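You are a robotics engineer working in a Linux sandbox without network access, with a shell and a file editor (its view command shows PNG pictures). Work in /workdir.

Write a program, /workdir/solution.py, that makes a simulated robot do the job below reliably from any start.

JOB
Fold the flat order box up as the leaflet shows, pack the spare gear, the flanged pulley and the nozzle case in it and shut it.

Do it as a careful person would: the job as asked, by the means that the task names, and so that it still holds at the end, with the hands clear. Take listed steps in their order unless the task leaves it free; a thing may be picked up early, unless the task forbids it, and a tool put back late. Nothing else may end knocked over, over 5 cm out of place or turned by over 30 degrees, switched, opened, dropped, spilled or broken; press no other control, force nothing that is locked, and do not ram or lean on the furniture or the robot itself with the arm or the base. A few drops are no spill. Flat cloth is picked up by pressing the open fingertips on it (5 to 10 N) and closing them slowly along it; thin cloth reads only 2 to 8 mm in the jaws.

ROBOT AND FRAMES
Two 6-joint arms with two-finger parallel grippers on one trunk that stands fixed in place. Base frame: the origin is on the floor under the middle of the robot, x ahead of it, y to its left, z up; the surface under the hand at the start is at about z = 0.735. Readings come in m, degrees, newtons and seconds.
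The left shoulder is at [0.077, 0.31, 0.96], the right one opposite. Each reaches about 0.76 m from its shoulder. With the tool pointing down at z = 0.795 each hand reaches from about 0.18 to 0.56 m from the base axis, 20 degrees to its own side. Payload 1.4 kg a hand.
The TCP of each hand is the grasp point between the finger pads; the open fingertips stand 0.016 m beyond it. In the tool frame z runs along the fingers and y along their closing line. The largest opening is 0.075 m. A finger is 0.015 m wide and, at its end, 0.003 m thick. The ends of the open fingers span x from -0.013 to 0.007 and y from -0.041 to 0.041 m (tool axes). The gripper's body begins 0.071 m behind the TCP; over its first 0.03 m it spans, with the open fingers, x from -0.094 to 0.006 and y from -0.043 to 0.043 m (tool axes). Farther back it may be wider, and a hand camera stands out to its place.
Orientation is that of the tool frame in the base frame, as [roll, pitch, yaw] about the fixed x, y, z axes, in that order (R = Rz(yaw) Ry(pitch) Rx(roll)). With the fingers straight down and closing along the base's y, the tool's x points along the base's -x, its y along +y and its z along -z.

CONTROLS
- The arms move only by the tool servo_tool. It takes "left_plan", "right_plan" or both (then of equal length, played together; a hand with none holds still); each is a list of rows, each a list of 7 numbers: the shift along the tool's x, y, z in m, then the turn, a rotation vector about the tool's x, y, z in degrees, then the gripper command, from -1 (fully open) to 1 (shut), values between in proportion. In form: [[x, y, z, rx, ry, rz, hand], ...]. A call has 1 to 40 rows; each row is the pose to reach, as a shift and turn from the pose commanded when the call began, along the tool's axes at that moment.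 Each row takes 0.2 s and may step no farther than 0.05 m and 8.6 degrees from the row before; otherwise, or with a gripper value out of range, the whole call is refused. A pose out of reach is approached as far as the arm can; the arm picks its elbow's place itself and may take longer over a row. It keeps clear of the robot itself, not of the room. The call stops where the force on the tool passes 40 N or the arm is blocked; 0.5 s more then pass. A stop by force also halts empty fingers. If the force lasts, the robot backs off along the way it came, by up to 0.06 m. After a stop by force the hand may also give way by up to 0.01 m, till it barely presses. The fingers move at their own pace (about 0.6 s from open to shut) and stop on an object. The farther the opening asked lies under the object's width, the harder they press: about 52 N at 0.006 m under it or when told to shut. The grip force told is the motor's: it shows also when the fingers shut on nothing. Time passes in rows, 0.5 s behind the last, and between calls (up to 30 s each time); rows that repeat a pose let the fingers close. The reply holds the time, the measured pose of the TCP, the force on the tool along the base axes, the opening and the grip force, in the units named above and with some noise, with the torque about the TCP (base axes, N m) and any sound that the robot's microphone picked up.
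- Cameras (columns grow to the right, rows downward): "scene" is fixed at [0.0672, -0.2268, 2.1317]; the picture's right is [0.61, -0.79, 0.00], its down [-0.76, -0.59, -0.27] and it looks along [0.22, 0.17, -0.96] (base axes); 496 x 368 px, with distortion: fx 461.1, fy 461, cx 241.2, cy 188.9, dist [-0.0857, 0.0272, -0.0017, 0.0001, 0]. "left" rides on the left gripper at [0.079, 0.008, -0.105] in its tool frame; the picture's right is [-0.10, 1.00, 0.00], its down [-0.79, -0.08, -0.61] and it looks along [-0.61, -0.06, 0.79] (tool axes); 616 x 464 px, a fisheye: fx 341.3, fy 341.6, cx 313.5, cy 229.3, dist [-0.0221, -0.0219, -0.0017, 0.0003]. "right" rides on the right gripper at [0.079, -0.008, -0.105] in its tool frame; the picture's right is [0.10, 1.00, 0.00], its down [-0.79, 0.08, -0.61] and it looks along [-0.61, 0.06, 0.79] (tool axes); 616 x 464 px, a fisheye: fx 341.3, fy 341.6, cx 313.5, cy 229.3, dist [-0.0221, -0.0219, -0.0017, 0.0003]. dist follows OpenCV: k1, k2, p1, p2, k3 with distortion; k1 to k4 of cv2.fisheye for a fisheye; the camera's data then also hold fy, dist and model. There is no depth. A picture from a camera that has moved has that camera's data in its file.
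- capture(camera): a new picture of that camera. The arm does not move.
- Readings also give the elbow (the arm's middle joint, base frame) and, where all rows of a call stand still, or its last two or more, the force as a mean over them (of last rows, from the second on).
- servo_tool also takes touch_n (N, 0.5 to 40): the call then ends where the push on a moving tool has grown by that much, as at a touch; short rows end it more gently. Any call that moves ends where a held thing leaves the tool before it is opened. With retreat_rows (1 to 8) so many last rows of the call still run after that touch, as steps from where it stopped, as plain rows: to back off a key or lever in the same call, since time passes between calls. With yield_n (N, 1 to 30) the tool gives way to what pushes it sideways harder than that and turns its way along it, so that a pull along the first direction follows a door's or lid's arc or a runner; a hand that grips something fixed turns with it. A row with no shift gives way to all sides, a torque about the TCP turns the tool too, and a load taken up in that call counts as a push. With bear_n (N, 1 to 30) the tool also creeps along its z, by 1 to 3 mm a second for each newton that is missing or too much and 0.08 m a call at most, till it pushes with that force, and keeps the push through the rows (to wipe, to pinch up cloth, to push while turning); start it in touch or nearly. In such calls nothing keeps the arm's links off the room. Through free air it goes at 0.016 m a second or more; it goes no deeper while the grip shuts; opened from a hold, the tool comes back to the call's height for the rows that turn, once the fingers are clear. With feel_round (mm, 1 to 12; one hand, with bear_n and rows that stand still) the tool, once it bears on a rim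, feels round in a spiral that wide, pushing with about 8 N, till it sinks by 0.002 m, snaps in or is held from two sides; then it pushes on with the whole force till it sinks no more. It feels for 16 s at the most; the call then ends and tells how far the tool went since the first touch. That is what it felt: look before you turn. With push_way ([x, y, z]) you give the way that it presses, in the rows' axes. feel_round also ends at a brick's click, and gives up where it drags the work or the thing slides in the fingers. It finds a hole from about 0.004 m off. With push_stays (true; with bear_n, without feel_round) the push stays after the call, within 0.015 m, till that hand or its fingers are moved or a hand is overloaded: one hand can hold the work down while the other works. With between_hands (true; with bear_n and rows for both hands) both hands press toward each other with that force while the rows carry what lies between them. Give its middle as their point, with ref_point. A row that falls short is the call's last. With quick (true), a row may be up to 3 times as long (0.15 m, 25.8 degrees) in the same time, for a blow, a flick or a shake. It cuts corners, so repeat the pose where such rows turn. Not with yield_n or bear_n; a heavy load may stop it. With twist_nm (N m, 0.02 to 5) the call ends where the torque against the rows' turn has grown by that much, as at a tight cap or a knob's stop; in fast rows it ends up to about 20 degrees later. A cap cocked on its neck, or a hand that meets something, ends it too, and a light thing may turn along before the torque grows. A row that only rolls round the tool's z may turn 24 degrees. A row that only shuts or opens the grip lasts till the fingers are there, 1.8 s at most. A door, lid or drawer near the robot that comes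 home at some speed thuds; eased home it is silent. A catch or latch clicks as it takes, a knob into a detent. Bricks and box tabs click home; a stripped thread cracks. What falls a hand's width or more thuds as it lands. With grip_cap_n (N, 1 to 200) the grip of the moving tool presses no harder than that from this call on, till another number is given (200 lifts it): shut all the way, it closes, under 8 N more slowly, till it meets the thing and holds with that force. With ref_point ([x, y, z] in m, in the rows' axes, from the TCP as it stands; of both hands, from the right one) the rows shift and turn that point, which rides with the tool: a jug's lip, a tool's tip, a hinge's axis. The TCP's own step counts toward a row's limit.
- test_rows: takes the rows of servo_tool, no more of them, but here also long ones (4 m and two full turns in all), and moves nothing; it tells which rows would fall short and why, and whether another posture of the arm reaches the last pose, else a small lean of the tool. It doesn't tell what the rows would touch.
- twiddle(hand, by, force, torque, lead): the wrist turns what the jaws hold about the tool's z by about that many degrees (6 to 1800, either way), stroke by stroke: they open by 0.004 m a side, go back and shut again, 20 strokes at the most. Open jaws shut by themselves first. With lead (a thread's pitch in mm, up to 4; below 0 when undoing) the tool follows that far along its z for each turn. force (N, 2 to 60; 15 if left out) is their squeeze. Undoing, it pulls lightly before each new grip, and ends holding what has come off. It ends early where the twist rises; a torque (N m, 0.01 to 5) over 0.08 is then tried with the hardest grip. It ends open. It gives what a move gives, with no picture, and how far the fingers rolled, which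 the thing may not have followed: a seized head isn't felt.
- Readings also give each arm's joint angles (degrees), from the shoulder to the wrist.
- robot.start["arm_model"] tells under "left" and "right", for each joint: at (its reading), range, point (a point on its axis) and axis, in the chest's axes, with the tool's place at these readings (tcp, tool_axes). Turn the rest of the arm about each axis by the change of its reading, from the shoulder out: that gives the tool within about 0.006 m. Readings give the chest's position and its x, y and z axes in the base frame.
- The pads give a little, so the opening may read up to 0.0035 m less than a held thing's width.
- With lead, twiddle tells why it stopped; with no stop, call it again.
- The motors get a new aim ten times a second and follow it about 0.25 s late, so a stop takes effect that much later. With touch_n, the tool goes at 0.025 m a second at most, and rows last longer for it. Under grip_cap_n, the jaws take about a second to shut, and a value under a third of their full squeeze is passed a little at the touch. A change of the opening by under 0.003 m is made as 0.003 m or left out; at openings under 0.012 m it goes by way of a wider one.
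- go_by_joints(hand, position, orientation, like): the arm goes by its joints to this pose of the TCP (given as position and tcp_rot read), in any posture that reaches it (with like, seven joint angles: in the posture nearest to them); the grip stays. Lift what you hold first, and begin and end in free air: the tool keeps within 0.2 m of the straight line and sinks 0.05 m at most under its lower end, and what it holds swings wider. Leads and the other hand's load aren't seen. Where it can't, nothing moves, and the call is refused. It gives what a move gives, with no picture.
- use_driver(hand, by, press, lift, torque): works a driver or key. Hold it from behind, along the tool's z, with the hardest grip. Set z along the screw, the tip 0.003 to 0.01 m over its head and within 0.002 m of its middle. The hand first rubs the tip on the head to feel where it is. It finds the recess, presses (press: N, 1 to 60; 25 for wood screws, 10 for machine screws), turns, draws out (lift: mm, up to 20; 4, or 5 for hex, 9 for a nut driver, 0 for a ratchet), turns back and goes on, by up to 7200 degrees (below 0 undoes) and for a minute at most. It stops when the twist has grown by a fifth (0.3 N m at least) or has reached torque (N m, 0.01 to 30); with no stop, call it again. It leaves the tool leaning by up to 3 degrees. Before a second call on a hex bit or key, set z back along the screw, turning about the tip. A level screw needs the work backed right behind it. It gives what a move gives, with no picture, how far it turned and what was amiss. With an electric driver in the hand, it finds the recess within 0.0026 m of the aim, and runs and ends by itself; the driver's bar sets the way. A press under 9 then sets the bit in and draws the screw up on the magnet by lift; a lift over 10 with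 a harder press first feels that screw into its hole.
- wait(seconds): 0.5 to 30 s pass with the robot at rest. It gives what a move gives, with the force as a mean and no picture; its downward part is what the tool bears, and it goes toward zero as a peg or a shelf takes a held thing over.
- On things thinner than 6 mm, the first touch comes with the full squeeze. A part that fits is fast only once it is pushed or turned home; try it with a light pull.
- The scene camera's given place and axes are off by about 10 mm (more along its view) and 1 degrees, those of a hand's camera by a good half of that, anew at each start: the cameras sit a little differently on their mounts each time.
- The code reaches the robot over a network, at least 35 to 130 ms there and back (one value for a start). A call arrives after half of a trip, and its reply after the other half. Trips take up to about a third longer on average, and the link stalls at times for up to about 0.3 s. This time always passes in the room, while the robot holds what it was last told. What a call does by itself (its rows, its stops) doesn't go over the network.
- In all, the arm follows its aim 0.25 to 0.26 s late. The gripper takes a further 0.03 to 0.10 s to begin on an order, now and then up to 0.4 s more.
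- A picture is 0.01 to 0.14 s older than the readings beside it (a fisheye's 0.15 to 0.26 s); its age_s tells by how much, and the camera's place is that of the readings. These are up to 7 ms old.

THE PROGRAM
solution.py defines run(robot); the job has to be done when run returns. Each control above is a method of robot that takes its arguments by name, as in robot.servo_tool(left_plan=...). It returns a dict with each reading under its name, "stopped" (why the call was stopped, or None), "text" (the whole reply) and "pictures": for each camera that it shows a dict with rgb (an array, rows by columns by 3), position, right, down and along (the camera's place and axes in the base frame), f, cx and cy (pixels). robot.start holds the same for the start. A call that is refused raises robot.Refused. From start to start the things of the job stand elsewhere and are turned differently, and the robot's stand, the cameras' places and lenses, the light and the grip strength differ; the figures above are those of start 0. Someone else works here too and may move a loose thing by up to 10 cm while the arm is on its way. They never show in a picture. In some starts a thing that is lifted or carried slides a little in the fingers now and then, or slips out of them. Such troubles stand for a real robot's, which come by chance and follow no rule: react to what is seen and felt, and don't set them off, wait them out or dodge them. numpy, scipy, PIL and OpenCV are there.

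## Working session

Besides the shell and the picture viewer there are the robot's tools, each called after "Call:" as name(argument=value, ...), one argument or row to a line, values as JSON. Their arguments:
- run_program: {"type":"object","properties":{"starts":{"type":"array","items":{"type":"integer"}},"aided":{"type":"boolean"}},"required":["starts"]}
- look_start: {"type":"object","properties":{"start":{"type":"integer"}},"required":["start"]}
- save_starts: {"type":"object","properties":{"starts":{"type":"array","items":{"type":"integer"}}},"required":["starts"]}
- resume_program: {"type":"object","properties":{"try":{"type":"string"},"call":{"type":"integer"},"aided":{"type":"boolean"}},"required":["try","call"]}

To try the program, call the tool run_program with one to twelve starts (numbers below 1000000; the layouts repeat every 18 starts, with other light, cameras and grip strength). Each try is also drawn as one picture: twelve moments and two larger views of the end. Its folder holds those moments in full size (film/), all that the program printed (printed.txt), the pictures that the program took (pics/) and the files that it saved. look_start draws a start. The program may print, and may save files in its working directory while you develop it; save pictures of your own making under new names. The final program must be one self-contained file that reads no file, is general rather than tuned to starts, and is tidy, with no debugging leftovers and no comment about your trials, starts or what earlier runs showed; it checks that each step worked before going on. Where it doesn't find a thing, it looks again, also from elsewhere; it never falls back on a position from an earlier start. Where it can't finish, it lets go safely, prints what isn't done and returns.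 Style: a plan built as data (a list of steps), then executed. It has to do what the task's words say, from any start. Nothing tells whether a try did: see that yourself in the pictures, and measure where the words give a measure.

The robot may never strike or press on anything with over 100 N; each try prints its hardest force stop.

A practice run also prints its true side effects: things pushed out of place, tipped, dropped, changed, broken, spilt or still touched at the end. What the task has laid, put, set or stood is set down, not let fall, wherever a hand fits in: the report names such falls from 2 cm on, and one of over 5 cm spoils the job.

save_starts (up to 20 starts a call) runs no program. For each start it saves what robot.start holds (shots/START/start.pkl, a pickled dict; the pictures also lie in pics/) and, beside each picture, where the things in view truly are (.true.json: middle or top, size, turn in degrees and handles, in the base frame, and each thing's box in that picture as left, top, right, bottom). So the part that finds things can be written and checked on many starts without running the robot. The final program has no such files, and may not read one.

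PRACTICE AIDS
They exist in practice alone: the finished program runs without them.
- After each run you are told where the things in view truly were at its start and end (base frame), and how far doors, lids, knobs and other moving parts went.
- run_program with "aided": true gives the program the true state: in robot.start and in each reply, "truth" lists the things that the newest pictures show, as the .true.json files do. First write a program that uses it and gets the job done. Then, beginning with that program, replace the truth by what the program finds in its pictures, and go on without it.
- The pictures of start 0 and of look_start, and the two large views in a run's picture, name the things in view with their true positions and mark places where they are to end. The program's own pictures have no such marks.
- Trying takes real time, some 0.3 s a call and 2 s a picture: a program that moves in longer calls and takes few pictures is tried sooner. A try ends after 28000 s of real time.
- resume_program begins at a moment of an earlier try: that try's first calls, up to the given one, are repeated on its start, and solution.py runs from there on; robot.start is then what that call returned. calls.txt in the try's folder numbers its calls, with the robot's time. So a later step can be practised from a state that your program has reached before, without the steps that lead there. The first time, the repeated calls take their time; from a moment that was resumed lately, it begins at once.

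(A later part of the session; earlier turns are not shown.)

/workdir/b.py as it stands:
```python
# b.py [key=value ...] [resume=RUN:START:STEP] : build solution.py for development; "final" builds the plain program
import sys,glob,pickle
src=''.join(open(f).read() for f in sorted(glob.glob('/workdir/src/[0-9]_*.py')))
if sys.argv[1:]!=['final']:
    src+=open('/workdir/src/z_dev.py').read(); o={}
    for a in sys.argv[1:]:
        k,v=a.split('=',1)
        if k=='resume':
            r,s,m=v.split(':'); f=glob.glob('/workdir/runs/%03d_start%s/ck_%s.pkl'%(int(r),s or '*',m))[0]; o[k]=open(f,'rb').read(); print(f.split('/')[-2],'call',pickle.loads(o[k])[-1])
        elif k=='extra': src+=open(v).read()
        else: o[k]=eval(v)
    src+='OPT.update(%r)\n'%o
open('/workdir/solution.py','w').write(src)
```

```bash
cd /workdir; for s in 500008 7006; do awk '/^[0-9][0-9] /{s=$0} /was blocked/&&/!!/{print s}' runs/119_start$s/full.txt; grep -B8 -A2 "!!.*was blocked" runs/119_start$s/full.txt | cut -c1-130; echo; done;  awk '/^[0-9][0-9] /{s=$0} /out of reach/&&/!!/{print s}' runs/119_start100003/full.txt; grep -B4 -A3 "!!.*out of reach" runs/119_start100003/full.txt | cut -c1-230
```

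```text
12 roll the front wall over the ears (call 231, 564s) 
     l 0,-153,74 e 0,1,1 F 0,0,-1 R -1,-1,0 w48 
     l 0,-123,81 e 0,4,2 F 0,1,0 R -2,5,0 w48 f=51 t=53 
     l 0,-100,77 e 0,4,4 F 0,1,0 R -3,5,1 w48 f=59 t=70 i=4 rfe=83 lfe=82 
     l 0,-83,68 e 0,8,4 F 1,0,1 R -4,6,2 w48 f=68 t=81 rfe=85 lfe=88 
     l 0,-66,60 e -1,7,1 F 0,1,-2 R -4,9,3 w48 f=83 i=6 rfe=104 ls=83 lfe=107 
     l 1,-58,52 e -1,3,-2 F 0,2,-4 R -2,5,6 w48 f=91 i=8 rs=88 rfe=113 ls=88 lfe=114 
     l 1,-56,48 e -1,0,-7 F -1,3,-11 R 1,0,12 w45 t=85 i=10 rs=90 ls=90 lfe=112 
     l 1,-54,45 e -1,-3,-17 F -2,5,-17 R 0,1,16 w41 t=87 i=12 rfe=110 lfe=110 
   !! stopped in row 9 (left hand): the arm was blocked (hand on something outside); the commanded pose is now the measured one
     l -1,-61,51 e 0,0,0 F 0,0,0 R 0,0,0 w41 @403,-170,194 f=83 t=83 i=6 rs=88 rfe=89 lfe=89 
  RECOVER ['a move was stopped: stopped in row 9 (left hand): the arm was blocked (hand on something outside); the commanded pose 

12 roll the front wall over the ears (call 258, 621s) 
     l 1,-152,73 e -1,0,2 F -1,0,-2 R -2,2,0 w48 
     l 0,-121,82 e 0,2,1 F 0,1,-1 R 2,-2,1 w48 f=51 t=53 
     l 0,-98,77 e 0,1,3 F 0,0,0 R -2,4,1 w48 f=58 t=70 i=3 ls=80 lfe=82 
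     l 0,-83,68 e 0,6,3 F 1,0,0 R -4,8,1 w48 f=65 t=82 rfe=84 lfe=85 
     l 0,-66,60 e 0,5,1 F 1,0,0 R -3,5,4 w48 f=82 i=6 rfe=103 ls=83 lfe=105 
     l 0,-56,52 e 0,1,-2 F -1,3,-6 R -4,7,5 w48 f=91 i=8 rs=88 rfe=114 ls=88 lfe=115 
     l 1,-54,47 e -1,-2,-6 F -1,3,-11 R 1,-1,12 w44 t=86 i=10 rs=91 ls=91 
     l 1,-52,45 e -1,-5,-16 F -2,4,-16 R -1,2,16 w41 i=12 rfe=112 lfe=112 
   !! stopped in row 9 (left hand): the arm was blocked (hand on something outside); the commanded pose is now the measured one
     l -1,-59,51 e 0,0,0 F 0,0,0 R 0,1,1 w41 f=85 t=81 i=6 rs=88 rfe=89 lfe=89 
  RECOVER ['a move was stopped: stopped in row 9 (left hand): the arm was blocked (hand on something outside); the commanded pose 

02 start the left side (call 52, 124s) 
     r 173,-8,83 e 0,0,0 F -1,0,-2 R 2,-1,0 w75 
  r52 n190 .89 rs~34 | @471,-180,187 rs=33  | E -4,2,0 
02 start the left side (call 52, 124s) 
   # right 17 44,0,0,-1
   !! right hand out of reach, approached as far as the arm can: row 15 (row 15: the arm would meet the robot's body; short by 0.003 m and 7.0 degrees)
   at q 29,1,150,9,100,21 tip 282,-196,782 cam 162,-206,868 wrist 254,-194,967 232,-206,1037 other 3,6,109,61,88,-1
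     r 188,-1,48 e 0,0,0 F -1,1,-1 R 1,0,1 w30 
  RECOVER ['a move fell short'] 
```

```bash
cd /workdir; for s in 500008 7006; do awk '/^12 /{p=1} /^13 /{p=0} p' runs/119_start$s/full.txt | awk '/was blocked/&&/!!/{p=1} p' | cut -c1-125 | sed -n 4,45p; echo; done
```

```text
     l -1,-59,52 e 0,-2,-1 F 0,-1,0 R 0,0,0 w62 t=78 ls=89 
     l 11,-72,86 e 2,-3,0 F 1,-2,1 R 3,-3,-2 w62 @403,-172,194 f=51 t=48 i=2 rs=87 rfe=85 ls=87 lfe=85 
     l 12,-74,90 e 1,-2,2 F 1,-4,5 R 2,-2,-4 w62 
     r 1,39,7 e 1,-3,1 F 0,0,1 R 2,1,0 w20 
     r 8,65,33 e 0,-1,3 F 1,2,6 R -1,1,0 w20 
     r 9,66,88 e -1,-2,4 F 1,2,6 R -2,2,-2 w20 
     l -41,-443,184 e -1,0,1 F 0,0,0 R 2,-1,0 w75 
     r 31,5,187 e 1,-1,0 F 0,0,-1 R 5,1,0 w75 
  r254 n198 .87 f~44 t~41(8) i~20(8) rfe~84 lfe~85 | f=51 t=47 i=2 rs=87 rfe=84 ls=87 lfe=84  | E 0,9,1 f-6 t-7 i+18
  r254 n197 .86 f~44 t~47(8) i~15(8) rfe~84 lfe~85 |  | E 0,10,1 f-7 i+13
     r 201,236,214 e 0,-1,1 F 0,0,0 R 2,0,0 w75 
     r 0,40,22 e 0,0,-1 F 0,-1,-1 R -2,1,2 w0 
  r257 n127 .90 t~44(8) i~16(8) |  | E 1,10,1 f-6 t-3 i+14
     r 1,39,9 e -1,1,-3 F -1,-1,-22 R -3,-1,23 w0 
     l 56,-116,152 e -2,1,-1 F 0,0,0 R -3,4,-2 w75 
  l260 n140 .96 f~51 t~44(5) i~6(6) |  | E 1,7,1 t-3 i+4
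     l 1,-138,119 e -1,0,3 F 0,0,-1 R 1,-2,2 w48 
  l262 n99 .91 t~45(5) i~5(6) |  | E 2,7,1 i+3
     l 1,-137,82 e -1,-2,0 F -1,0,-3 R 0,0,1 w48 
     l 0,-139,80 e 0,0,1 F -1,0,-2 R 0,-1,1 w48 
     l 0,-108,82 e 0,3,1 F 0,1,0 R -3,7,0 w48 f=61 t=56 
     l -1,-101,77 e 1,5,3 F 0,1,-1 R -1,3,1 w48 t=67 
     l -1,-82,67 e 1,7,4 F 0,0,-1 R -4,6,2 w48 f=70 t=82 i=5 rfe=87 lfe=87 
     l 0,-68,59 e 1,8,3 F 0,0,-1 R -2,5,2 w48 f=83 t=85 rfe=98 lfe=98 
     l 0,-58,51 e 0,4,0 F 0,3,-7 R -5,10,5 w48 f=91 i=9 rs=90 rfe=104 ls=90 lfe=103 
     l 0,-57,40 e 0,2,2 F 0,2,-9 R 0,1,7 w44 t=93 i=18 rs=92 rfe=98 ls=92 lfe=96 
     l 1,-55,24 e -1,-2,10 F 1,0,-5 R 0,0,7 w42 t=99 i=32 rfe=93 lfe=92 
     l 1,-58,21 e -1,-2,3 F 0,1,-4 R -3,6,5 w36 i=40 
     l 0,-63,20 e 0,-1,0 F 0,1,-2 R -3,6,5 w28 i=52 rfe=91 
     l -1,-71,22 e 1,0,-2 F 0,0,0 R 4,-5,2 w9 t=70 i=110 lfe=90 
   !! heard: click, click
     l 1,-70,21 e -1,-3,2 F 0,-1,-14 R 2,-4,14 w9 t=80 i=100 
     l 0,-75,103 e 0,2,0 F 0,-1,3 R 1,1,-2 w30 rfe=90 
     l 20,-121,115 e 1,0,3 F 0,0,0 R 2,-3,0 w30 
  l278 n115 .93 f~89 t~75(5) i~87(5) rfe~89(6) ls~92 lfe~89(6) | @404,-172,194 f=90 t=80 i=99 rs=91 rfe=90 ls=91 lfe=90  | E 

     l -1,-58,52 e 0,-1,-1 F 0,0,0 R 0,1,1 w61 @403,-163,191 t=77 ls=90 
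     l 10,-71,86 e 3,-3,-1 F 1,-1,1 R 4,-4,-2 w61 f=51 t=47 i=2 rs=86 rfe=84 ls=87 lfe=85 
     l 12,-73,91 e 1,-1,1 F 1,-3,3 R -1,1,-1 w61 
     r 0,40,6 e 2,-3,2 F 0,0,2 R 1,-1,1 w20 
     r 11,67,32 e -4,-2,4 F 1,2,7 R 1,1,-2 w20 
     r 8,67,88 e 0,-2,4 F 1,2,7 R -1,1,-2 w20 
     l -17,-439,186 e -1,0,-1 F 0,0,-1 R 2,-1,0 w75 
     r 31,7,187 e 2,0,0 F 0,0,1 R 2,0,-1 w75 
  r281 n211 .93 f~53 t~48(3) i~-0 rfe~84 lfe~85 | f=51 t=46 i=2 rs=86 rfe=84 ls=87 lfe=85  | E 0,8,1 rs+3
  r281 n211 .93 f~53 t~47(3) i~-0 rfe~84 lfe~85 |  | E 0,9,1 rs+3
     r 187,253,213 e 1,0,2 F 0,0,0 R 3,-1,1 w75 
     r -1,40,23 e 1,0,-1 F -1,-1,-2 R -1,0,3 w0 
  r284 n128 .91  |  | E 1,8,1 
     r -3,38,9 e 3,2,-3 F 0,0,-20 R -1,0,21 w0 
     l -1,-138,123 e 1,-1,-1 F 0,0,-2 R 0,-2,1 w48 
  l287 n77 .83  |  | E 1,8,1 
     l -1,-140,83 e 1,1,0 F 0,0,0 R 0,1,1 w48 
     l 0,-141,82 e 0,2,1 F 1,0,1 R -2,2,1 w48 
     l 1,-107,83 e -1,3,1 F 0,1,-1 R -3,4,1 w48 f=61 t=54 
     l 1,-103,76 e -1,7,4 F 0,0,0 R -3,6,1 w48 t=65 
     l 1,-83,66 e -2,9,5 F 0,0,-1 R -3,6,1 w48 f=70 t=80 i=4 rfe=87 lfe=87 
     l 1,-69,58 e -2,11,4 F 0,0,0 R -3,6,2 w48 f=82 t=84 rfe=97 lfe=94 
     l 1,-58,48 e -1,3,4 F 0,2,-4 R -4,8,4 w48 f=91 t=88 i=10 rs=90 ls=90 lfe=98 
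     l 2,-55,31 e -2,0,14 F 1,0,-2 R -2,6,4 w45 t=98 i=23 rfe=92 lfe=90 
     l 2,-53,27 e -2,-3,14 F 1,0,-3 R -2,3,5 w42 i=28 
     l 2,-57,24 e -2,-3,0 F 0,1,-6 R -3,6,8 w35 i=37 rfe=90 
     l 2,-62,22 e -2,-2,-3 F 0,2,-5 R -4,8,7 w27 i=51 
     l 0,-71,24 e 0,-1,-1 F -1,0,-1 R -2,2,1 w9 t=69 i=111 
   !! heard: click, click
     l 1,-70,22 e -1,-3,2 F 0,0,-15 R 1,-2,14 w10 t=80 i=101 
     l 0,-74,102 e 0,1,2 F 0,0,1 R -1,2,-2 w30 
     l 78,-113,116 e -1,-1,1 F 0,0,0 R 2,-2,0 w30 
  l303 n143 .96 f~88 t~84(4) i~93(12) rfe~89(4) lfe~89(4) | @404,-164,191 f=90 t=80 i=100 rs=90 rfe=90 ls=90 lfe=90  | E 1,6,
```

```bash
cd /workdir; cp -r src /tmp/src_119; python3 b.py final; python3 /tmp/unused.py; grep -n "open(\|pickle\|print(\|truth" solution.py; grep -n "#" solution.py | grep -v "# ------" | cut -c1-130; md5sum solution.py; cp solution.py /tmp/final_v1.py
```

```text
unused global run
2186 lines
2185:    print('Not done: %s.' % '; '.join(step.name for step in undone) if undone else 'The box is packed and shut.')
92:# What the readings leave out, per arm: mean and spread of each group of errors.
39da7cebb3f2387c4ba1205124922568  solution.py
```

Call:
run_program(
  starts=[180,181,182,183,184,185,186,187,188],
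  aided=false,
)

```text
start 180: the program ran to its end; ended at 937 s after 406 calls; force stops 0; side effects: none; picture: runs/120_start180/film.png
truly, at the start (base frame, m): flat order box middle [0.456, -0.183, 0.736], turned 148.0 degrees; spare gear middle [0.43, 0.135, 0.754], turned -77.0 degrees; flat order box inside top [0.455, -0.185, 0.738], turned 148.0 degrees; flanged pulley middle [0.511, 0.154, 0.754], turned -77.0 degrees; nozzle case middle [0.591, 0.173, 0.754], turned -73.0 degrees; flat order box right side middle [0.358, -0.121, 0.736], turned to 0.0 degrees (shut 90.0, open 0.0); flat order box right back ear middle [0.304, -0.206, 0.736], turned to 0.0 degrees (shut 90.0, open 0.0); flat order box back wall middle [0.402, -0.269, 0.736], turned to -0.0 degrees (shut 90.0, open 0.0); flat order box right front ear middle [0.413, -0.035, 0.736], turned to -0.0 degrees (shut 90.0, open 0.0); flat order box right lid wing middle [0.26, -0.295, 0.736], turned to 0.0 degrees (shut 90.0, open 0.0); flat order box front wall middle [0.51, -0.098, 0.736], turned to -0.0 degrees (shut 90.0, open 0.0); flat order box lid middle [0.35, -0.349, 0.736], turned to -0.0 degrees (shut 90.0, open 0.0); flat order box wall top middle [0.524, -0.075, 0.736], turned to -0.0 degrees (shut 90.0, open 0.0); flat order box left side middle [0.553, -0.246, 0.736], turned to 0.0 degrees (shut 90.0, open 0.0); flat order box left back ear middle [0.499, -0.33, 0.736], turned to 0.0 degrees (shut 90.0, open 0.0); flat order box inner wall middle [0.539, -0.053, 0.736], turned to 0.0 degrees (shut 90.0, open 0.0)
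truly, at the end (base frame, m): flat order box inside top [0.395, -0.107, 0.738], turned 173.0 degrees; order board middle [0.506, 0.152, 0.74], turned -77.0 degrees; flat order box right back ear middle [0.322, -0.17, 0.761], turned to 89.4 degrees (shut 90.0, open 0.0); flat order box wall top middle [0.404, -0.032, 0.785], turned to 89.6 degrees (shut 90.0, open 0.0); flat order box back wall middle [0.385, -0.182, 0.761], turned to 87.4 degrees (shut 90.0, open 0.0); flat order box front wall middle [0.405, -0.029, 0.761], turned to 89.4 degrees (shut 90.0, open 0.0); flat order box inner wall middle [0.404, -0.036, 0.761], turned to 89.5 degrees (shut 90.0, open 0.0); flat order box lid flap middle [0.403, -0.041, 0.762], turned to 86.0 degrees (shut 90.0, open 0.0); flat order box lid middle [0.394, -0.112, 0.783], turned to 93.7 degrees (shut 90.0, open 0.0); flat order box right lid wing middle [0.308, -0.099, 0.765], turned to 87.8 degrees (shut 90.0, open 0.0); flat order box right side middle [0.304, -0.094, 0.761], turned to 89.4 degrees (shut 90.0, open 0.0); flat order box left side middle [0.486, -0.117, 0.761], turned to 89.8 degrees (shut 90.0, open 0.0)
truly, parts that move: flat order box right side turns from 90 (shut) to 0 (open) degrees: 0 at the start, 0 to 150.5 on the way, 89.4 at the end; flat order box right back ear turns from 90 (shut) to 0 (open) degrees: 0 at the start, -33.3 to 158.7 on the way, 89.4 at the end; flat order box back wall turns from 90 (shut) to 0 (open) degrees: -0 at the start, -0.3 to 90.5 on the way, 87.4 at the end; flat order box right front ear turns from 90 (shut) to 0 (open) degrees: -0 at the start, -33 to 157 on the way, 89.6 at the end; flat order box right lid wing turns from 90 (shut) to 0 (open) degrees: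 0 at the start, 0 to 164.7 on the way, 87.8 at the end; flat order box front wall turns from 90 (shut) to 0 (open) degrees: -0 at the start, -4.9 to 91.2 on the way, 89.4 at the end; flat order box lid turns from 90 (shut) to 0 (open) degrees: -0 at the start, -0.4 to 93.7 on the way, 93.7 at the end; flat order box wall top turns from 90 (shut) to 0 (open) degrees: -0 at the start, -0.2 to 98.7 on the way, 89.6 at the end
The box is packed and shut.

start 181: the program ran to its end; ended at 1080 s after 468 calls; force stops 0; side effects: none; picture: runs/120_start181/film.png
truly, at the start (base frame, m): flat order box middle [0.484, -0.169, 0.736], turned 158.0 degrees; spare gear middle [0.429, 0.148, 0.754], turned -92.0 degrees; flat order box inside top [0.484, -0.171, 0.738], turned 158.0 degrees; flanged pulley middle [0.512, 0.145, 0.754], turned -92.0 degrees; nozzle case middle [0.595, 0.142, 0.754], turned -88.0 degrees; flat order box right back ear middle [0.34, -0.219, 0.736], turned to 0.0 degrees (shut 90.0, open 0.0); flat order box right side middle [0.377, -0.126, 0.736], turned to 0.0 degrees (shut 90.0, open 0.0); flat order box back wall middle [0.447, -0.263, 0.736], turned to -0.0 degrees (shut 90.0, open 0.0); flat order box right lid wing middle [0.312, -0.315, 0.736], turned to 0.0 degrees (shut 90.0, open 0.0); flat order box lid middle [0.411, -0.351, 0.736], turned to 0.0 degrees (shut 90.0, open 0.0); flat order box right front ear middle [0.416, -0.031, 0.736], turned to -0.0 degrees (shut 90.0, open 0.0); flat order box front wall middle [0.522, -0.076, 0.736], turned to -0.0 degrees (shut 90.0, open 0.0); flat order box left back ear middle [0.554, -0.305, 0.736], turned to 0.0 degrees (shut 90.0, open 0.0); flat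 order box wall top middle [0.532, -0.05, 0.736], turned to -0.0 degrees (shut 90.0, open 0.0); order board middle [0.507, 0.145, 0.74], turned -92.0 degrees; flat order box lid flap middle [0.377, -0.436, 0.736], turned to 0.0 degrees (shut 90.0, open 0.0)
truly, at the end (base frame, m): flat order box inside top [0.406, -0.108, 0.738], turned 175.0 degrees; order board middle [0.507, 0.145, 0.74], turned -92.0 degrees; flat order box right back ear middle [0.335, -0.174, 0.761], turned to 89.4 degrees (shut 90.0, open 0.0); flat order box back wall middle [0.399, -0.184, 0.761], turned to 87.5 degrees (shut 90.0, open 0.0); flat order box wall top middle [0.412, -0.033, 0.784], turned to 91.7 degrees (shut 90.0, open 0.0); flat order box front wall middle [0.412, -0.03, 0.761], turned to 89.4 degrees (shut 90.0, open 0.0); flat order box inner wall middle [0.412, -0.037, 0.761], turned to 87.5 degrees (shut 90.0, open 0.0); flat order box lid flap middle [0.411, -0.041, 0.759], turned to 84.8 degrees (shut 90.0, open 0.0); flat order box right lid wing middle [0.32, -0.104, 0.763], turned to 93.5 degrees (shut 90.0, open 0.0); flat order box lid middle [0.405, -0.113, 0.781], turned to 94.9 degrees (shut 90.0, open 0.0); flat order box right side middle [0.314, -0.098, 0.761], turned to 89.6 degrees (shut 90.0, open 0.0); flat order box left side middle [0.497, -0.114, 0.761], turned to 89.8 degrees (shut 90.0, open 0.0)
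truly, parts that move: flat order box right back ear turns from 90 (shut) to 0 (open) degrees: 0 at the start, -44.5 to 158.5 on the way, 89.4 at the end; flat order box right side turns from 90 (shut) to 0 (open) degrees: 0 at the start, 0 to 153.5 on the way, 89.6 at the end; flat order box back wall turns from 90 (shut) to 0 (open) degrees: -0 at the start, -0.5 to 90.5 on the way, 87.5 at the end; flat order box right lid wing turns from 90 (shut) to 0 (open) degrees: 0 at the start, 0 to 172 on the way, 93.5 at the end; flat order box lid turns from 90 (shut) to 0 (open) degrees: 0 at the start, -0.3 to 94.9 on the way, 94.9 at the end; flat order box right front ear turns from 90 (shut) to 0 (open) degrees: -0 at the start, -44.2 to 156.6 on the way, 89.6 at the end; flat order box front wall turns from 90 (shut) to 0 (open) degrees: -0 at the start, -5.9 to 90.5 on the way, 89.4 at the end; flat order box left back ear turns from 90 (shut) to 0 (open) degrees: 0 at the start, -34 to 155.4 on the way, 89.4 at the end
The box is packed and shut.

start 182: the program ran to its end; ended at 1030 s after 453 calls; force stops 0; side effects: none; picture: runs/120_start182/film.png
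truly, at the start (base frame, m): flat order box middle [0.485, -0.198, 0.736], turned -174.0 degrees; spare gear middle [0.408, 0.135, 0.754], turned -101.0 degrees; flat order box inside top [0.485, -0.2, 0.738], turned -174.0 degrees; flanged pulley middle [0.489, 0.119, 0.754], turned -101.0 degrees; nozzle case middle [0.571, 0.104, 0.754], turned -97.0 degrees; flat order box right front ear middle [0.359, -0.108, 0.736], turned to -0.0 degrees (shut 90.0, open 0.0); flat order box right side middle [0.37, -0.21, 0.736], turned to 0.0 degrees (shut 90.0, open 0.0); flat order box right back ear middle [0.381, -0.31, 0.736], turned to 0.0 degrees (shut 90.0, open 0.0); flat order box front wall middle [0.474, -0.098, 0.736], turned to -0.0 degrees (shut 90.0, open 0.0); flat order box wall top middle [0.471, -0.071, 0.736], turned to -0.0 degrees (shut 90.0, open 0.0); flat order box inner wall middle [0.468, -0.044, 0.736], turned to 0.0 degrees (shut 90.0, open 0.0); flat order box back wall middle [0.496, -0.298, 0.736], turned to -0.0 degrees (shut 90.0, open 0.0); flat order box right lid wing middle [0.401, -0.407, 0.736], turned to 0.0 degrees (shut 90.0, open 0.0); flat order box left front ear middle [0.589, -0.084, 0.736], turned to -0.0 degrees (shut 90.0, open 0.0); flat order box left side middle [0.6, -0.186, 0.736], turned to 0.0 degrees (shut 90.0, open 0.0); flat order box lid middle [0.506, -0.393, 0.736], turned to 0.0 degrees (shut 90.0, open 0.0)
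truly, at the end (base frame, m): flat order box inside top [0.405, -0.104, 0.738], turned 173.0 degrees; order board middle [0.484, 0.12, 0.74], turned -101.0 degrees; flat order box wall top middle [0.414, -0.03, 0.784], turned to 91.6 degrees (shut 90.0, open 0.0); flat order box right back ear middle [0.332, -0.168, 0.761], turned to 89.4 degrees (shut 90.0, open 0.0); flat order box front wall middle [0.415, -0.026, 0.761], turned to 89.4 degrees (shut 90.0, open 0.0); flat order box back wall middle [0.396, -0.18, 0.761], turned to 87.5 degrees (shut 90.0, open 0.0); flat order box inner wall middle [0.414, -0.034, 0.761], turned to 87.5 degrees (shut 90.0, open 0.0); flat order box lid flap middle [0.413, -0.038, 0.76], turned to 85.4 degrees (shut 90.0, open 0.0); flat order box right side middle [0.314, -0.092, 0.761], turned to 89.5 degrees (shut 90.0, open 0.0); flat order box lid middle [0.405, -0.11, 0.782], turned to 94.3 degrees (shut 90.0, open 0.0); flat order box right lid wing middle [0.32, -0.097, 0.764], turned to 94.0 degrees (shut 90.0, open 0.0); flat order box left lid wing middle [0.49, -0.118, 0.764], turned to 94.5 degrees (shut 90.0, open 0.0)
truly, parts that move: flat order box right front ear turns from 90 (shut) to 0 (open) degrees: -0 at the start, -25.3 to 156.3 on the way, 89.6 at the end; flat order box right side turns from 90 (shut) to 0 (open) degrees: 0 at the start, 0 to 148.3 on the way, 89.5 at the end; flat order box right back ear turns from 90 (shut) to 0 (open) degrees: 0 at the start, -25.5 to 159.2 on the way, 89.4 at the end; flat order box front wall turns from 90 (shut) to 0 (open) degrees: -0 at the start, -2.6 to 90.6 on the way, 89.4 at the end; flat order box wall top turns from 90 (shut) to 0 (open) degrees: -0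 at the start, -0.2 to 98.4 on the way, 91.6 at the end; flat order box inner wall turns from 90 (shut) to 0 (open) degrees: 0 at the start, -1.4 to 111.1 on the way, 87.5 at the end; flat order box back wall turns from 90 (shut) to 0 (open) degrees: -0 at the start, -0.6 to 90.5 on the way, 87.5 at the end; flat order box right lid wing turns from 90 (shut) to 0 (open) degrees: 0 at the start, 0 to 172 on the way, 94 at the end
The box is packed and shut.

start 183: the program ran to its end; ended at 1059 s after 474 calls; force stops 0; side effects: none; picture: runs/120_start183/film.png
truly, at the start (base frame, m): flat order box middle [0.489, -0.182, 0.736], turned 177.0 degrees; spare gear middle [0.403, 0.12, 0.754], turned -78.0 degrees; flat order box inside top [0.489, -0.184, 0.738], turned 177.0 degrees; flanged pulley middle [0.484, 0.138, 0.754], turned -78.0 degrees; nozzle case middle [0.565, 0.156, 0.754], turned -74.0 degrees; flat order box right side middle [0.373, -0.176, 0.736], turned to 0.0 degrees (shut 90.0, open 0.0); flat order box right back ear middle [0.368, -0.276, 0.736], turned to 0.0 degrees (shut 90.0, open 0.0); flat order box right front ear middle [0.379, -0.074, 0.736], turned to -0.0 degrees (shut 90.0, open 0.0); flat order box back wall middle [0.483, -0.283, 0.736], turned to -0.0 degrees (shut 90.0, open 0.0); flat order box right lid wing middle [0.373, -0.376, 0.736], turned to 0.0 degrees (shut 90.0, open 0.0); flat order box front wall middle [0.494, -0.082, 0.736], turned to -0.0 degrees (shut 90.0, open 0.0); flat order box wall top middle [0.496, -0.054, 0.736], turned to -0.0 degrees (shut 90.0, open 0.0); flat order box lid middle [0.478, -0.378, 0.736], turned to 0.0 degrees (shut 90.0, open 0.0); flat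 order box inner wall middle [0.497, -0.028, 0.736], turned to 0.0 degrees (shut 90.0, open 0.0); flat order box left side middle [0.604, -0.189, 0.736], turned to 0.0 degrees (shut 90.0, open 0.0); flat order box left back ear middle [0.599, -0.289, 0.736], turned to 0.0 degrees (shut 90.0, open 0.0)
truly, at the end (base frame, m): flat order box inside top [0.404, -0.092, 0.738], turned 175.0 degrees; order board middle [0.479, 0.137, 0.74], turned -78.0 degrees; flat order box wall top middle [0.41, -0.017, 0.785], turned to 90.2 degrees (shut 90.0, open 0.0); flat order box right back ear middle [0.334, -0.158, 0.761], turned to 89.4 degrees (shut 90.0, open 0.0); flat order box front wall middle [0.411, -0.014, 0.761], turned to 89.4 degrees (shut 90.0, open 0.0); flat order box back wall middle [0.398, -0.168, 0.761], turned to 87.5 degrees (shut 90.0, open 0.0); flat order box inner wall middle [0.41, -0.021, 0.761], turned to 88.9 degrees (shut 90.0, open 0.0); flat order box lid flap middle [0.41, -0.026, 0.76], turned to 85.3 degrees (shut 90.0, open 0.0); flat order box right lid wing middle [0.318, -0.088, 0.764], turned to 93.4 degrees (shut 90.0, open 0.0); flat order box lid middle [0.404, -0.098, 0.782], turned to 94.4 degrees (shut 90.0, open 0.0); flat order box right side middle [0.313, -0.083, 0.761], turned to 89.6 degrees (shut 90.0, open 0.0); flat order box left lid wing middle [0.49, -0.102, 0.764], turned to 91.7 degrees (shut 90.0, open 0.0)
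truly, parts that move: flat order box right side turns from 90 (shut) to 0 (open) degrees: 0 at the start, 0 to 152.4 on the way, 89.6 at the end; flat order box right back ear turns from 90 (shut) to 0 (open) degrees: 0 at the start, -41 to 159.4 on the way, 89.4 at the end; flat order box right front ear turns from 90 (shut) to 0 (open) degrees: -0 at the start, -40.6 to 156.8 on the way, 89.6 at the end; flat order box back wall turns from 90 (shut) to 0 (open) degrees: -0 at the start, -0.9 to 90.5 on the way, 87.5 at the end; flat order box right lid wing turns from 90 (shut) to 0 (open) degrees: 0 at the start, 0 to 172 on the way, 93.4 at the end; flat order box front wall turns from 90 (shut) to 0 (open) degrees: -0 at the start, -7 to 90.5 on the way, 89.4 at the end; flat order box wall top turns from 90 (shut) to 0 (open) degrees: -0 at the start, -0.2 to 98.4 on the way, 90.2 at the end; flat order box lid turns from 90 (shut) to 0 (open) degrees: 0 at the start, -0.3 to 94.4 on the way, 94.4 at the end
The box is packed and shut.

start 184: the program ran to its end; ended at 966 s after 428 calls; force stops 0; side effects: none; picture: runs/120_start184/film.png
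truly, at the start (base frame, m): flat order box middle [0.455, -0.156, 0.736], turned 155.0 degrees; spare gear middle [0.437, 0.139, 0.754], turned -94.0 degrees; flat order box inside top [0.454, -0.158, 0.738], turned 155.0 degrees; flanged pulley middle [0.52, 0.133, 0.754], turned -94.0 degrees; nozzle case middle [0.602, 0.127, 0.754], turned -90.0 degrees; flat order box right side middle [0.35, -0.107, 0.736], turned to 0.0 degrees (shut 90.0, open 0.0); flat order box right back ear middle [0.308, -0.198, 0.736], turned to 0.0 degrees (shut 90.0, open 0.0); flat order box back wall middle [0.412, -0.248, 0.736], turned to -0.0 degrees (shut 90.0, open 0.0); flat order box right front ear middle [0.394, -0.015, 0.736], turned to -0.0 degrees (shut 90.0, open 0.0); flat order box front wall middle [0.498, -0.065, 0.736], turned to -0.0 degrees (shut 90.0, open 0.0); flat order box right lid wing middle [0.274, -0.292, 0.736], turned to 0.0 degrees (shut 90.0, open 0.0); flat order box wall top middle [0.509, -0.041, 0.736], turned to -0.0 degrees (shut 90.0, open 0.0); flat order box lid middle [0.371, -0.334, 0.736], turned to 0.0 degrees (shut 90.0, open 0.0); order board middle [0.515, 0.134, 0.74], turned -94.0 degrees; flat order box inner wall middle [0.521, -0.016, 0.736], turned to 0.0 degrees (shut 90.0, open 0.0); flat order box left side middle [0.559, -0.206, 0.736], turned to 0.0 degrees (shut 90.0, open 0.0)
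truly, at the end (base frame, m): flat order box middle [0.397, -0.112, 0.736], turned 172.0 degrees; flat order box inside top [0.397, -0.114, 0.738], turned 172.0 degrees; order board middle [0.515, 0.133, 0.74], turned -94.0 degrees; flat order box right back ear middle [0.323, -0.176, 0.761], turned to 89.4 degrees (shut 90.0, open 0.0); flat order box back wall middle [0.387, -0.189, 0.761], turned to 87.5 degrees (shut 90.0, open 0.0); flat order box wall top middle [0.407, -0.04, 0.784], turned to 92.2 degrees (shut 90.0, open 0.0); flat order box front wall middle [0.408, -0.036, 0.761], turned to 89.4 degrees (shut 90.0, open 0.0); flat order box inner wall middle [0.407, -0.043, 0.761], turned to 87.0 degrees (shut 90.0, open 0.0); flat order box lid middle [0.396, -0.119, 0.781], turned to 95.0 degrees (shut 90.0, open 0.0); flat order box right lid wing middle [0.311, -0.105, 0.763], turned to 91.0 degrees (shut 90.0, open 0.0); flat order box right side middle [0.307, -0.1, 0.761], turned to 89.7 degrees (shut 90.0, open 0.0); flat order box left side middle [0.488, -0.125, 0.761], turned to 89.7 degrees (shut 90.0, open 0.0)
truly, parts that move: flat order box right side turns from 90 (shut) to 0 (open) degrees: 0 at the start, 0 to 151.2 on the way, 89.7 at the end; flat order box right back ear turns from 90 (shut) to 0 (open) degrees: 0 at the start, -35.3 to 158.8 on the way, 89.4 at the end; flat order box back wall turns from 90 (shut) to 0 (open) degrees: -0 at the start, -0.9 to 90.5 on the way, 87.5 at the end; flat order box right front ear turns from 90 (shut) to 0 (open) degrees: -0 at the start, -34.9 to 157.7 on the way, 89.6 at the end; flat order box front wall turns from 90 (shut) to 0 (open) degrees: -0 at the start, -2.1 to 90.6 on the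 way, 89.4 at the end; flat order box right lid wing turns from 90 (shut) to 0 (open) degrees: 0 at the start, -0.2 to 168.3 on the way, 91 at the end; flat order box wall top turns from 90 (shut) to 0 (open) degrees: -0 at the start, -0.2 to 98.4 on the way, 92.2 at the end; flat order box lid turns from 90 (shut) to 0 (open) degrees: 0 at the start, -0.4 to 95 on the way, 95 at the end
The box is packed and shut.

start 185: the program ran to its end; ended at 1037 s after 458 calls; force stops 0; side effects: none; picture: runs/120_start185/film.png
truly, at the start (base frame, m): flat order box middle [0.478, -0.17, 0.736], turned -178.0 degrees; spare gear middle [0.393, 0.111, 0.754], turned -73.0 degrees; flat order box inside top [0.478, -0.172, 0.738], turned -178.0 degrees; flanged pulley middle [0.473, 0.135, 0.754], turned -73.0 degrees; nozzle case middle [0.552, 0.158, 0.754], turned -69.0 degrees; flat order box right side middle [0.362, -0.173, 0.736], turned to 0.0 degrees (shut 90.0, open 0.0); flat order box right front ear middle [0.359, -0.071, 0.736], turned to -0.0 degrees (shut 90.0, open 0.0); flat order box right back ear middle [0.365, -0.273, 0.736], turned to 0.0 degrees (shut 90.0, open 0.0); flat order box front wall middle [0.475, -0.069, 0.736], turned to -0.0 degrees (shut 90.0, open 0.0); flat order box wall top middle [0.474, -0.042, 0.736], turned to -0.0 degrees (shut 90.0, open 0.0); flat order box inner wall middle [0.473, -0.015, 0.736], turned to 0.0 degrees (shut 90.0, open 0.0); flat order box back wall middle [0.48, -0.271, 0.736], turned to -0.0 degrees (shut 90.0, open 0.0); flat order box right lid wing middle [0.378, -0.372, 0.736], turned to 0.0 degrees (shut 90.0, open 0.0); flat order box left side middle [0.593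, -0.167, 0.736], turned to 0.0 degrees (shut 90.0, open 0.0); flat order box left front ear middle [0.59, -0.064, 0.736], turned to -0.0 degrees (shut 90.0, open 0.0); flat order box lid middle [0.483, -0.366, 0.736], turned to 0.0 degrees (shut 90.0, open 0.0)
truly, at the end (base frame, m): flat order box inside top [0.409, -0.097, 0.738], turned 173.0 degrees; order board middle [0.468, 0.133, 0.74], turned -73.0 degrees; flat order box wall top middle [0.417, -0.023, 0.785], turned to 89.3 degrees (shut 90.0, open 0.0); flat order box right back ear middle [0.336, -0.161, 0.761], turned to 89.5 degrees (shut 90.0, open 0.0); flat order box front wall middle [0.418, -0.019, 0.761], turned to 89.4 degrees (shut 90.0, open 0.0); flat order box back wall middle [0.4, -0.173, 0.761], turned to 87.5 degrees (shut 90.0, open 0.0); flat order box inner wall middle [0.417, -0.026, 0.761], turned to 89.8 degrees (shut 90.0, open 0.0); flat order box lid flap middle [0.416, -0.031, 0.76], turned to 85.1 degrees (shut 90.0, open 0.0); flat order box lid middle [0.408, -0.103, 0.782], turned to 94.6 degrees (shut 90.0, open 0.0); flat order box right side middle [0.318, -0.085, 0.761], turned to 89.6 degrees (shut 90.0, open 0.0); flat order box right lid wing middle [0.321, -0.09, 0.763], turned to 88.3 degrees (shut 90.0, open 0.0); flat order box left lid wing middle [0.494, -0.11, 0.763], turned to 93.8 degrees (shut 90.0, open 0.0); flat order box left side middle [0.5, -0.106, 0.761], turned to 89.6 degrees (shut 90.0, open 0.0)
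truly, parts that move: flat order box right side turns from 90 (shut) to 0 (open) degrees: 0 at the start, 0 to 149.9 on the way, 89.6 at the end; flat order box right front ear turns from 90 (shut) to 0 (open) degrees: -0 at the start, -30.8 to 156.5 on the way, 89.6 at the end; flat order box right back ear turns from 90 (shut) to 0 (open) degrees: 0 at the start, -31.1 to 159 on the way, 89.5 at the end; flat order box front wall turns from 90 (shut) to 0 (open) degrees: -0 at the start, -7.5 to 91.1 on the way, 89.4 at the end; flat order box wall top turns from 90 (shut) to 0 (open) degrees: -0 at the start, -0.2 to 98.9 on the way, 89.3 at the end; flat order box inner wall turns from 90 (shut) to 0 (open) degrees: 0 at the start, -0.5 to 112.1 on the way, 89.8 at the end; flat order box back wall turns from 90 (shut) to 0 (open) degrees: -0 at the start, -0.4 to 90.5 on the way, 87.5 at the end; flat order box right lid wing turns from 90 (shut) to 0 (open) degrees: 0 at the start, 0 to 158.8 on the way, 88.3 at the end
The box is packed and shut.

start 186: the program ran to its end; ended at 969 s after 429 calls; force stops 0; side effects: none; picture: runs/120_start186/film.png
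truly, at the start (base frame, m): flat order box middle [0.477, -0.163, 0.736], turned 147.0 degrees; spare gear middle [0.418, 0.146, 0.754], turned -83.0 degrees; flat order box inside top [0.476, -0.164, 0.738], turned 147.0 degrees; flanged pulley middle [0.5, 0.155, 0.754], turned -83.0 degrees; nozzle case middle [0.583, 0.165, 0.754], turned -79.0 degrees; flat order box right side middle [0.379, -0.1, 0.736], turned to 0.0 degrees (shut 90.0, open 0.0); flat order box right back ear middle [0.326, -0.185, 0.736], turned to 0.0 degrees (shut 90.0, open 0.0); flat order box right front ear middle [0.435, -0.014, 0.736], turned to -0.0 degrees (shut 90.0, open 0.0); flat order box right lid wing middle [0.281, -0.274, 0.736], turned to 0.0 degrees (shut 90.0, open 0.0); flat order box back wall middle [0.423, -0.248, 0.736], turned to -0.0 degrees (shut 90.0, open 0.0); flat order box front wall middle [0.531, -0.078, 0.736], turned to -0.0 degrees (shut 90.0, open 0.0); flat order box lid middle [0.371, -0.328, 0.736], turned to 0.0 degrees (shut 90.0, open 0.0); flat order box wall top middle [0.546, -0.055, 0.736], turned to -0.0 degrees (shut 90.0, open 0.0); flat order box inner wall middle [0.56, -0.032, 0.736], turned to 0.0 degrees (shut 90.0, open 0.0); flat order box left side middle [0.574, -0.225, 0.736], turned to 0.0 degrees (shut 90.0, open 0.0); flat order box left back ear middle [0.52, -0.309, 0.736], turned to 0.0 degrees (shut 90.0, open 0.0)
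truly, at the end (base frame, m): flat order box inside top [0.395, -0.107, 0.738], turned 174.0 degrees; order board middle [0.495, 0.155, 0.74], turned -83.0 degrees; flat order box right back ear middle [0.323, -0.171, 0.761], turned to 89.4 degrees (shut 90.0, open 0.0); flat order box back wall middle [0.387, -0.182, 0.761], turned to 87.5 degrees (shut 90.0, open 0.0); flat order box wall top middle [0.403, -0.032, 0.785], turned to 90.3 degrees (shut 90.0, open 0.0); flat order box front wall middle [0.404, -0.029, 0.761], turned to 89.4 degrees (shut 90.0, open 0.0); flat order box inner wall middle [0.403, -0.036, 0.761], turned to 88.9 degrees (shut 90.0, open 0.0); flat order box lid flap middle [0.402, -0.04, 0.761], turned to 85.7 degrees (shut 90.0, open 0.0); flat order box lid middle [0.395, -0.112, 0.783], turned to 94.0 degrees (shut 90.0, open 0.0); flat order box right lid wing middle [0.309, -0.1, 0.764], turned to 93.0 degrees (shut 90.0, open 0.0); flat order box right side middle [0.304, -0.095, 0.761], turned to 89.5 degrees (shut 90.0, open 0.0); flat order box left side middle [0.487, -0.115, 0.761], turned to 89.5 degrees (shut 90.0, open 0.0)
truly, parts that move: flat order box right side turns from 90 (shut) to 0 (open) degrees: 0 at the start, 0 to 153.6 on the way, 89.5 at the end; flat order box right back ear turns from 90 (shut) to 0 (open) degrees: 0 at the start, -44.6 to 158.8 on the way, 89.4 at the end; flat order box right front ear turns from 90 (shut) to 0 (open) degrees: -0 at the start, -44.3 to 156.7 on the way, 89.6 at the end; flat order box right lid wing turns from 90 (shut) to 0 (open) degrees: 0 at the start, -0.3 to 172 on the way, 93 at the end; flat order box back wall turns from 90 (shut) to 0 (open) degrees: -0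 at the start, -0.9 to 90.5 on the way, 87.5 at the end; flat order box front wall turns from 90 (shut) to 0 (open) degrees: -0 at the start, -7 to 91.1 on the way, 89.4 at the end; flat order box lid turns from 90 (shut) to 0 (open) degrees: 0 at the start, -0.3 to 94 on the way, 94 at the end; flat order box wall top turns from 90 (shut) to 0 (open) degrees: -0 at the start, -0.2 to 98.9 on the way, 90.3 at the end
The box is packed and shut.

start 187: the program ran to its end; ended at 1015 s after 463 calls; force stops 0; side effects: none; picture: runs/120_start187/film.png
truly, at the start (base frame, m): flat order box middle [0.505, -0.191, 0.736], turned 164.0 degrees; spare gear middle [0.437, 0.154, 0.754], turned -96.0 degrees; flat order box inside top [0.505, -0.193, 0.738], turned 164.0 degrees; flanged pulley middle [0.52, 0.145, 0.754], turned -96.0 degrees; nozzle case middle [0.602, 0.135, 0.754], turned -92.0 degrees; flat order box right back ear middle [0.367, -0.256, 0.736], turned to 0.0 degrees (shut 90.0, open 0.0); flat order box right side middle [0.394, -0.16, 0.736], turned to 0.0 degrees (shut 90.0, open 0.0); flat order box right lid wing middle [0.349, -0.354, 0.736], turned to 0.0 degrees (shut 90.0, open 0.0); flat order box right front ear middle [0.423, -0.061, 0.736], turned to -0.0 degrees (shut 90.0, open 0.0); flat order box back wall middle [0.478, -0.288, 0.736], turned to -0.0 degrees (shut 90.0, open 0.0); flat order box lid middle [0.451, -0.38, 0.736], turned to 0.0 degrees (shut 90.0, open 0.0); flat order box front wall middle [0.533, -0.095, 0.736], turned to -0.0 degrees (shut 90.0, open 0.0); flat order box wall top middle [0.541, -0.068, 0.736], turned to -0.0 degrees (shut 90.0, open 0.0); flat order box inner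 wall middle [0.548, -0.042, 0.736], turned to 0.0 degrees (shut 90.0, open 0.0); flat order box left back ear middle [0.589, -0.32, 0.736], turned to 0.0 degrees (shut 90.0, open 0.0); flat order box left side middle [0.617, -0.223, 0.736], turned to 0.0 degrees (shut 90.0, open 0.0)
truly, at the end (base frame, m): flat order box middle [0.402, -0.098, 0.736], turned 173.0 degrees; flat order box inside top [0.401, -0.1, 0.738], turned 173.0 degrees; order board middle [0.515, 0.145, 0.74], turned -96.0 degrees; flat order box right back ear middle [0.329, -0.164, 0.761], turned to 89.4 degrees (shut 90.0, open 0.0); flat order box wall top middle [0.41, -0.025, 0.784], turned to 91.3 degrees (shut 90.0, open 0.0); flat order box back wall middle [0.393, -0.175, 0.761], turned to 87.5 degrees (shut 90.0, open 0.0); flat order box front wall middle [0.41, -0.022, 0.761], turned to 89.4 degrees (shut 90.0, open 0.0); flat order box inner wall middle [0.41, -0.029, 0.761], turned to 87.8 degrees (shut 90.0, open 0.0); flat order box lid flap middle [0.409, -0.034, 0.759], turned to 85.0 degrees (shut 90.0, open 0.0); flat order box lid middle [0.401, -0.105, 0.782], turned to 94.7 degrees (shut 90.0, open 0.0); flat order box right lid wing middle [0.316, -0.093, 0.763], turned to 93.6 degrees (shut 90.0, open 0.0); flat order box right side middle [0.311, -0.088, 0.761], turned to 89.7 degrees (shut 90.0, open 0.0); flat order box left lid wing middle [0.486, -0.113, 0.763], turned to 93.5 degrees (shut 90.0, open 0.0); flat order box left side middle [0.493, -0.109, 0.761], turned to 89.7 degrees (shut 90.0, open 0.0)
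truly, parts that move: flat order box right back ear turns from 90 (shut) to 0 (open) degrees: 0 at the start, -41.7 to 158.7 on the way, 89.4 at the end; flat order box right side turns from 90 (shut) to 0 (open) degrees: 0 at the start, 0 to 152.7 on the way, 89.7 at the end; flat order box right lid wing turns from 90 (shut) to 0 (open) degrees: 0 at the start, 0 to 172 on the way, 93.6 at the end; flat order box right front ear turns from 90 (shut) to 0 (open) degrees: -0 at the start, -41.3 to 156.8 on the way, 89.6 at the end; flat order box back wall turns from 90 (shut) to 0 (open) degrees: -0 at the start, -0.5 to 90.5 on the way, 87.5 at the end; flat order box lid turns from 90 (shut) to 0 (open) degrees: 0 at the start, -0.4 to 94.8 on the way, 94.7 at the end; flat order box front wall turns from 90 (shut) to 0 (open) degrees: -0 at the start, -6.8 to 90.5 on the way, 89.4 at the end; flat order box wall top turns from 90 (shut) to 0 (open) degrees: -0 at the start, -0.2 to 98.5 on the way, 91.3 at the end
The box is packed and shut.

start 188: the program ran to its end; ended at 1068 s after 455 calls; force stops 0; side effects: none; picture: runs/120_start188/film.png
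truly, at the start (base frame, m): flat order box middle [0.46, -0.178, 0.736], turned -176.0 degrees; spare gear middle [0.404, 0.126, 0.754], turned -80.0 degrees; flat order box inside top [0.46, -0.18, 0.738], turned -176.0 degrees; flanged pulley middle [0.486, 0.141, 0.754], turned -80.0 degrees; nozzle case middle [0.567, 0.155, 0.754], turned -76.0 degrees; flat order box right side middle [0.345, -0.187, 0.736], turned to 0.0 degrees (shut 90.0, open 0.0); flat order box right back ear middle [0.352, -0.286, 0.736], turned to 0.0 degrees (shut 90.0, open 0.0); flat order box right front ear middle [0.338, -0.084, 0.736], turned to -0.0 degrees (shut 90.0, open 0.0); flat order box back wall middle [0.467, -0.279, 0.736], turned to -0.0 degrees (shut 90.0, open 0.0); flat order box front wall middle [0.453, -0.078, 0.736], turned to -0.0 degrees (shut 90.0, open 0.0); flat order box right lid wing middle [0.369, -0.385, 0.736], turned to 0.0 degrees (shut 90.0, open 0.0); flat order box wall top middle [0.451, -0.051, 0.736], turned to -0.0 degrees (shut 90.0, open 0.0); flat order box inner wall middle [0.449, -0.024, 0.736], turned to 0.0 degrees (shut 90.0, open 0.0); flat order box lid middle [0.474, -0.374, 0.736], turned to 0.0 degrees (shut 90.0, open 0.0); flat order box left side middle [0.576, -0.17, 0.736], turned to 0.0 degrees (shut 90.0, open 0.0); flat order box left back ear middle [0.583, -0.27, 0.736], turned to 0.0 degrees (shut 90.0, open 0.0)
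truly, at the end (base frame, m): flat order box inside top [0.393, -0.106, 0.738], turned 174.0 degrees; order board middle [0.481, 0.14, 0.74], turned -80.0 degrees; flat order box right back ear middle [0.321, -0.171, 0.761], turned to 89.5 degrees (shut 90.0, open 0.0); flat order box back wall middle [0.385, -0.181, 0.761], turned to 87.5 degrees (shut 90.0, open 0.0); flat order box wall top middle [0.4, -0.031, 0.784], turned to 91.3 degrees (shut 90.0, open 0.0); flat order box front wall middle [0.4, -0.028, 0.761], turned to 89.4 degrees (shut 90.0, open 0.0); flat order box inner wall middle [0.4, -0.035, 0.761], turned to 87.8 degrees (shut 90.0, open 0.0); flat order box lid flap middle [0.399, -0.039, 0.759], turned to 84.9 degrees (shut 90.0, open 0.0); flat order box lid middle [0.392, -0.111, 0.782], turned to 94.7 degrees (shut 90.0, open 0.0); flat order box right lid wing middle [0.306, -0.1, 0.763], turned to 92.2 degrees (shut 90.0, open 0.0); flat order box right side middle [0.302, -0.095, 0.761], turned to 89.6 degrees (shut 90.0, open 0.0); flat order box left side middle [0.484, -0.113, 0.761], turned to 89.6 degrees (shut 90.0, open 0.0)
truly, parts that move: flat order box right side turns from 90 (shut) to 0 (open) degrees: 0 at the start, 0 to 150.5 on the way, 89.6 at the end; flat order box right back ear turns from 90 (shut) to 0 (open) degrees: 0 at the start, -33.5 to 158.9 on the way, 89.5 at the end; flat order box right front ear turns from 90 (shut) to 0 (open) degrees: -0 at the start, -33.1 to 157 on the way, 89.6 at the end; flat order box back wall turns from 90 (shut) to 0 (open) degrees: -0 at the start, -0.7 to 90.5 on the way, 87.5 at the end; flat order box front wall turns from 90 (shut) to 0 (open) degrees: -0 at the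 start, -8.4 to 90.5 on the way, 89.4 at the end; flat order box right lid wing turns from 90 (shut) to 0 (open) degrees: 0 at the start, -0.3 to 172 on the way, 92.2 at the end; flat order box wall top turns from 90 (shut) to 0 (open) degrees: -0 at the start, -0.2 to 98.5 on the way, 91.3 at the end; flat order box inner wall turns from 90 (shut) to 0 (open) degrees: 0 at the start, -1.4 to 111 on the way, 87.8 at the end
The box is packed and shut.
```

```bash
cd /workdir && md5sum solution.py && wc -l solution.py && ls runs | tail -15
```

```text
39da7cebb3f2387c4ba1205124922568  solution.py
2185 solution.py
119_start2519
119_start40411
119_start500008
119_start7006
119_start777777
119_start999998
120_start180
120_start181
120_start182
120_start183
120_start184
120_start185
120_start186
120_start187
120_start188
```

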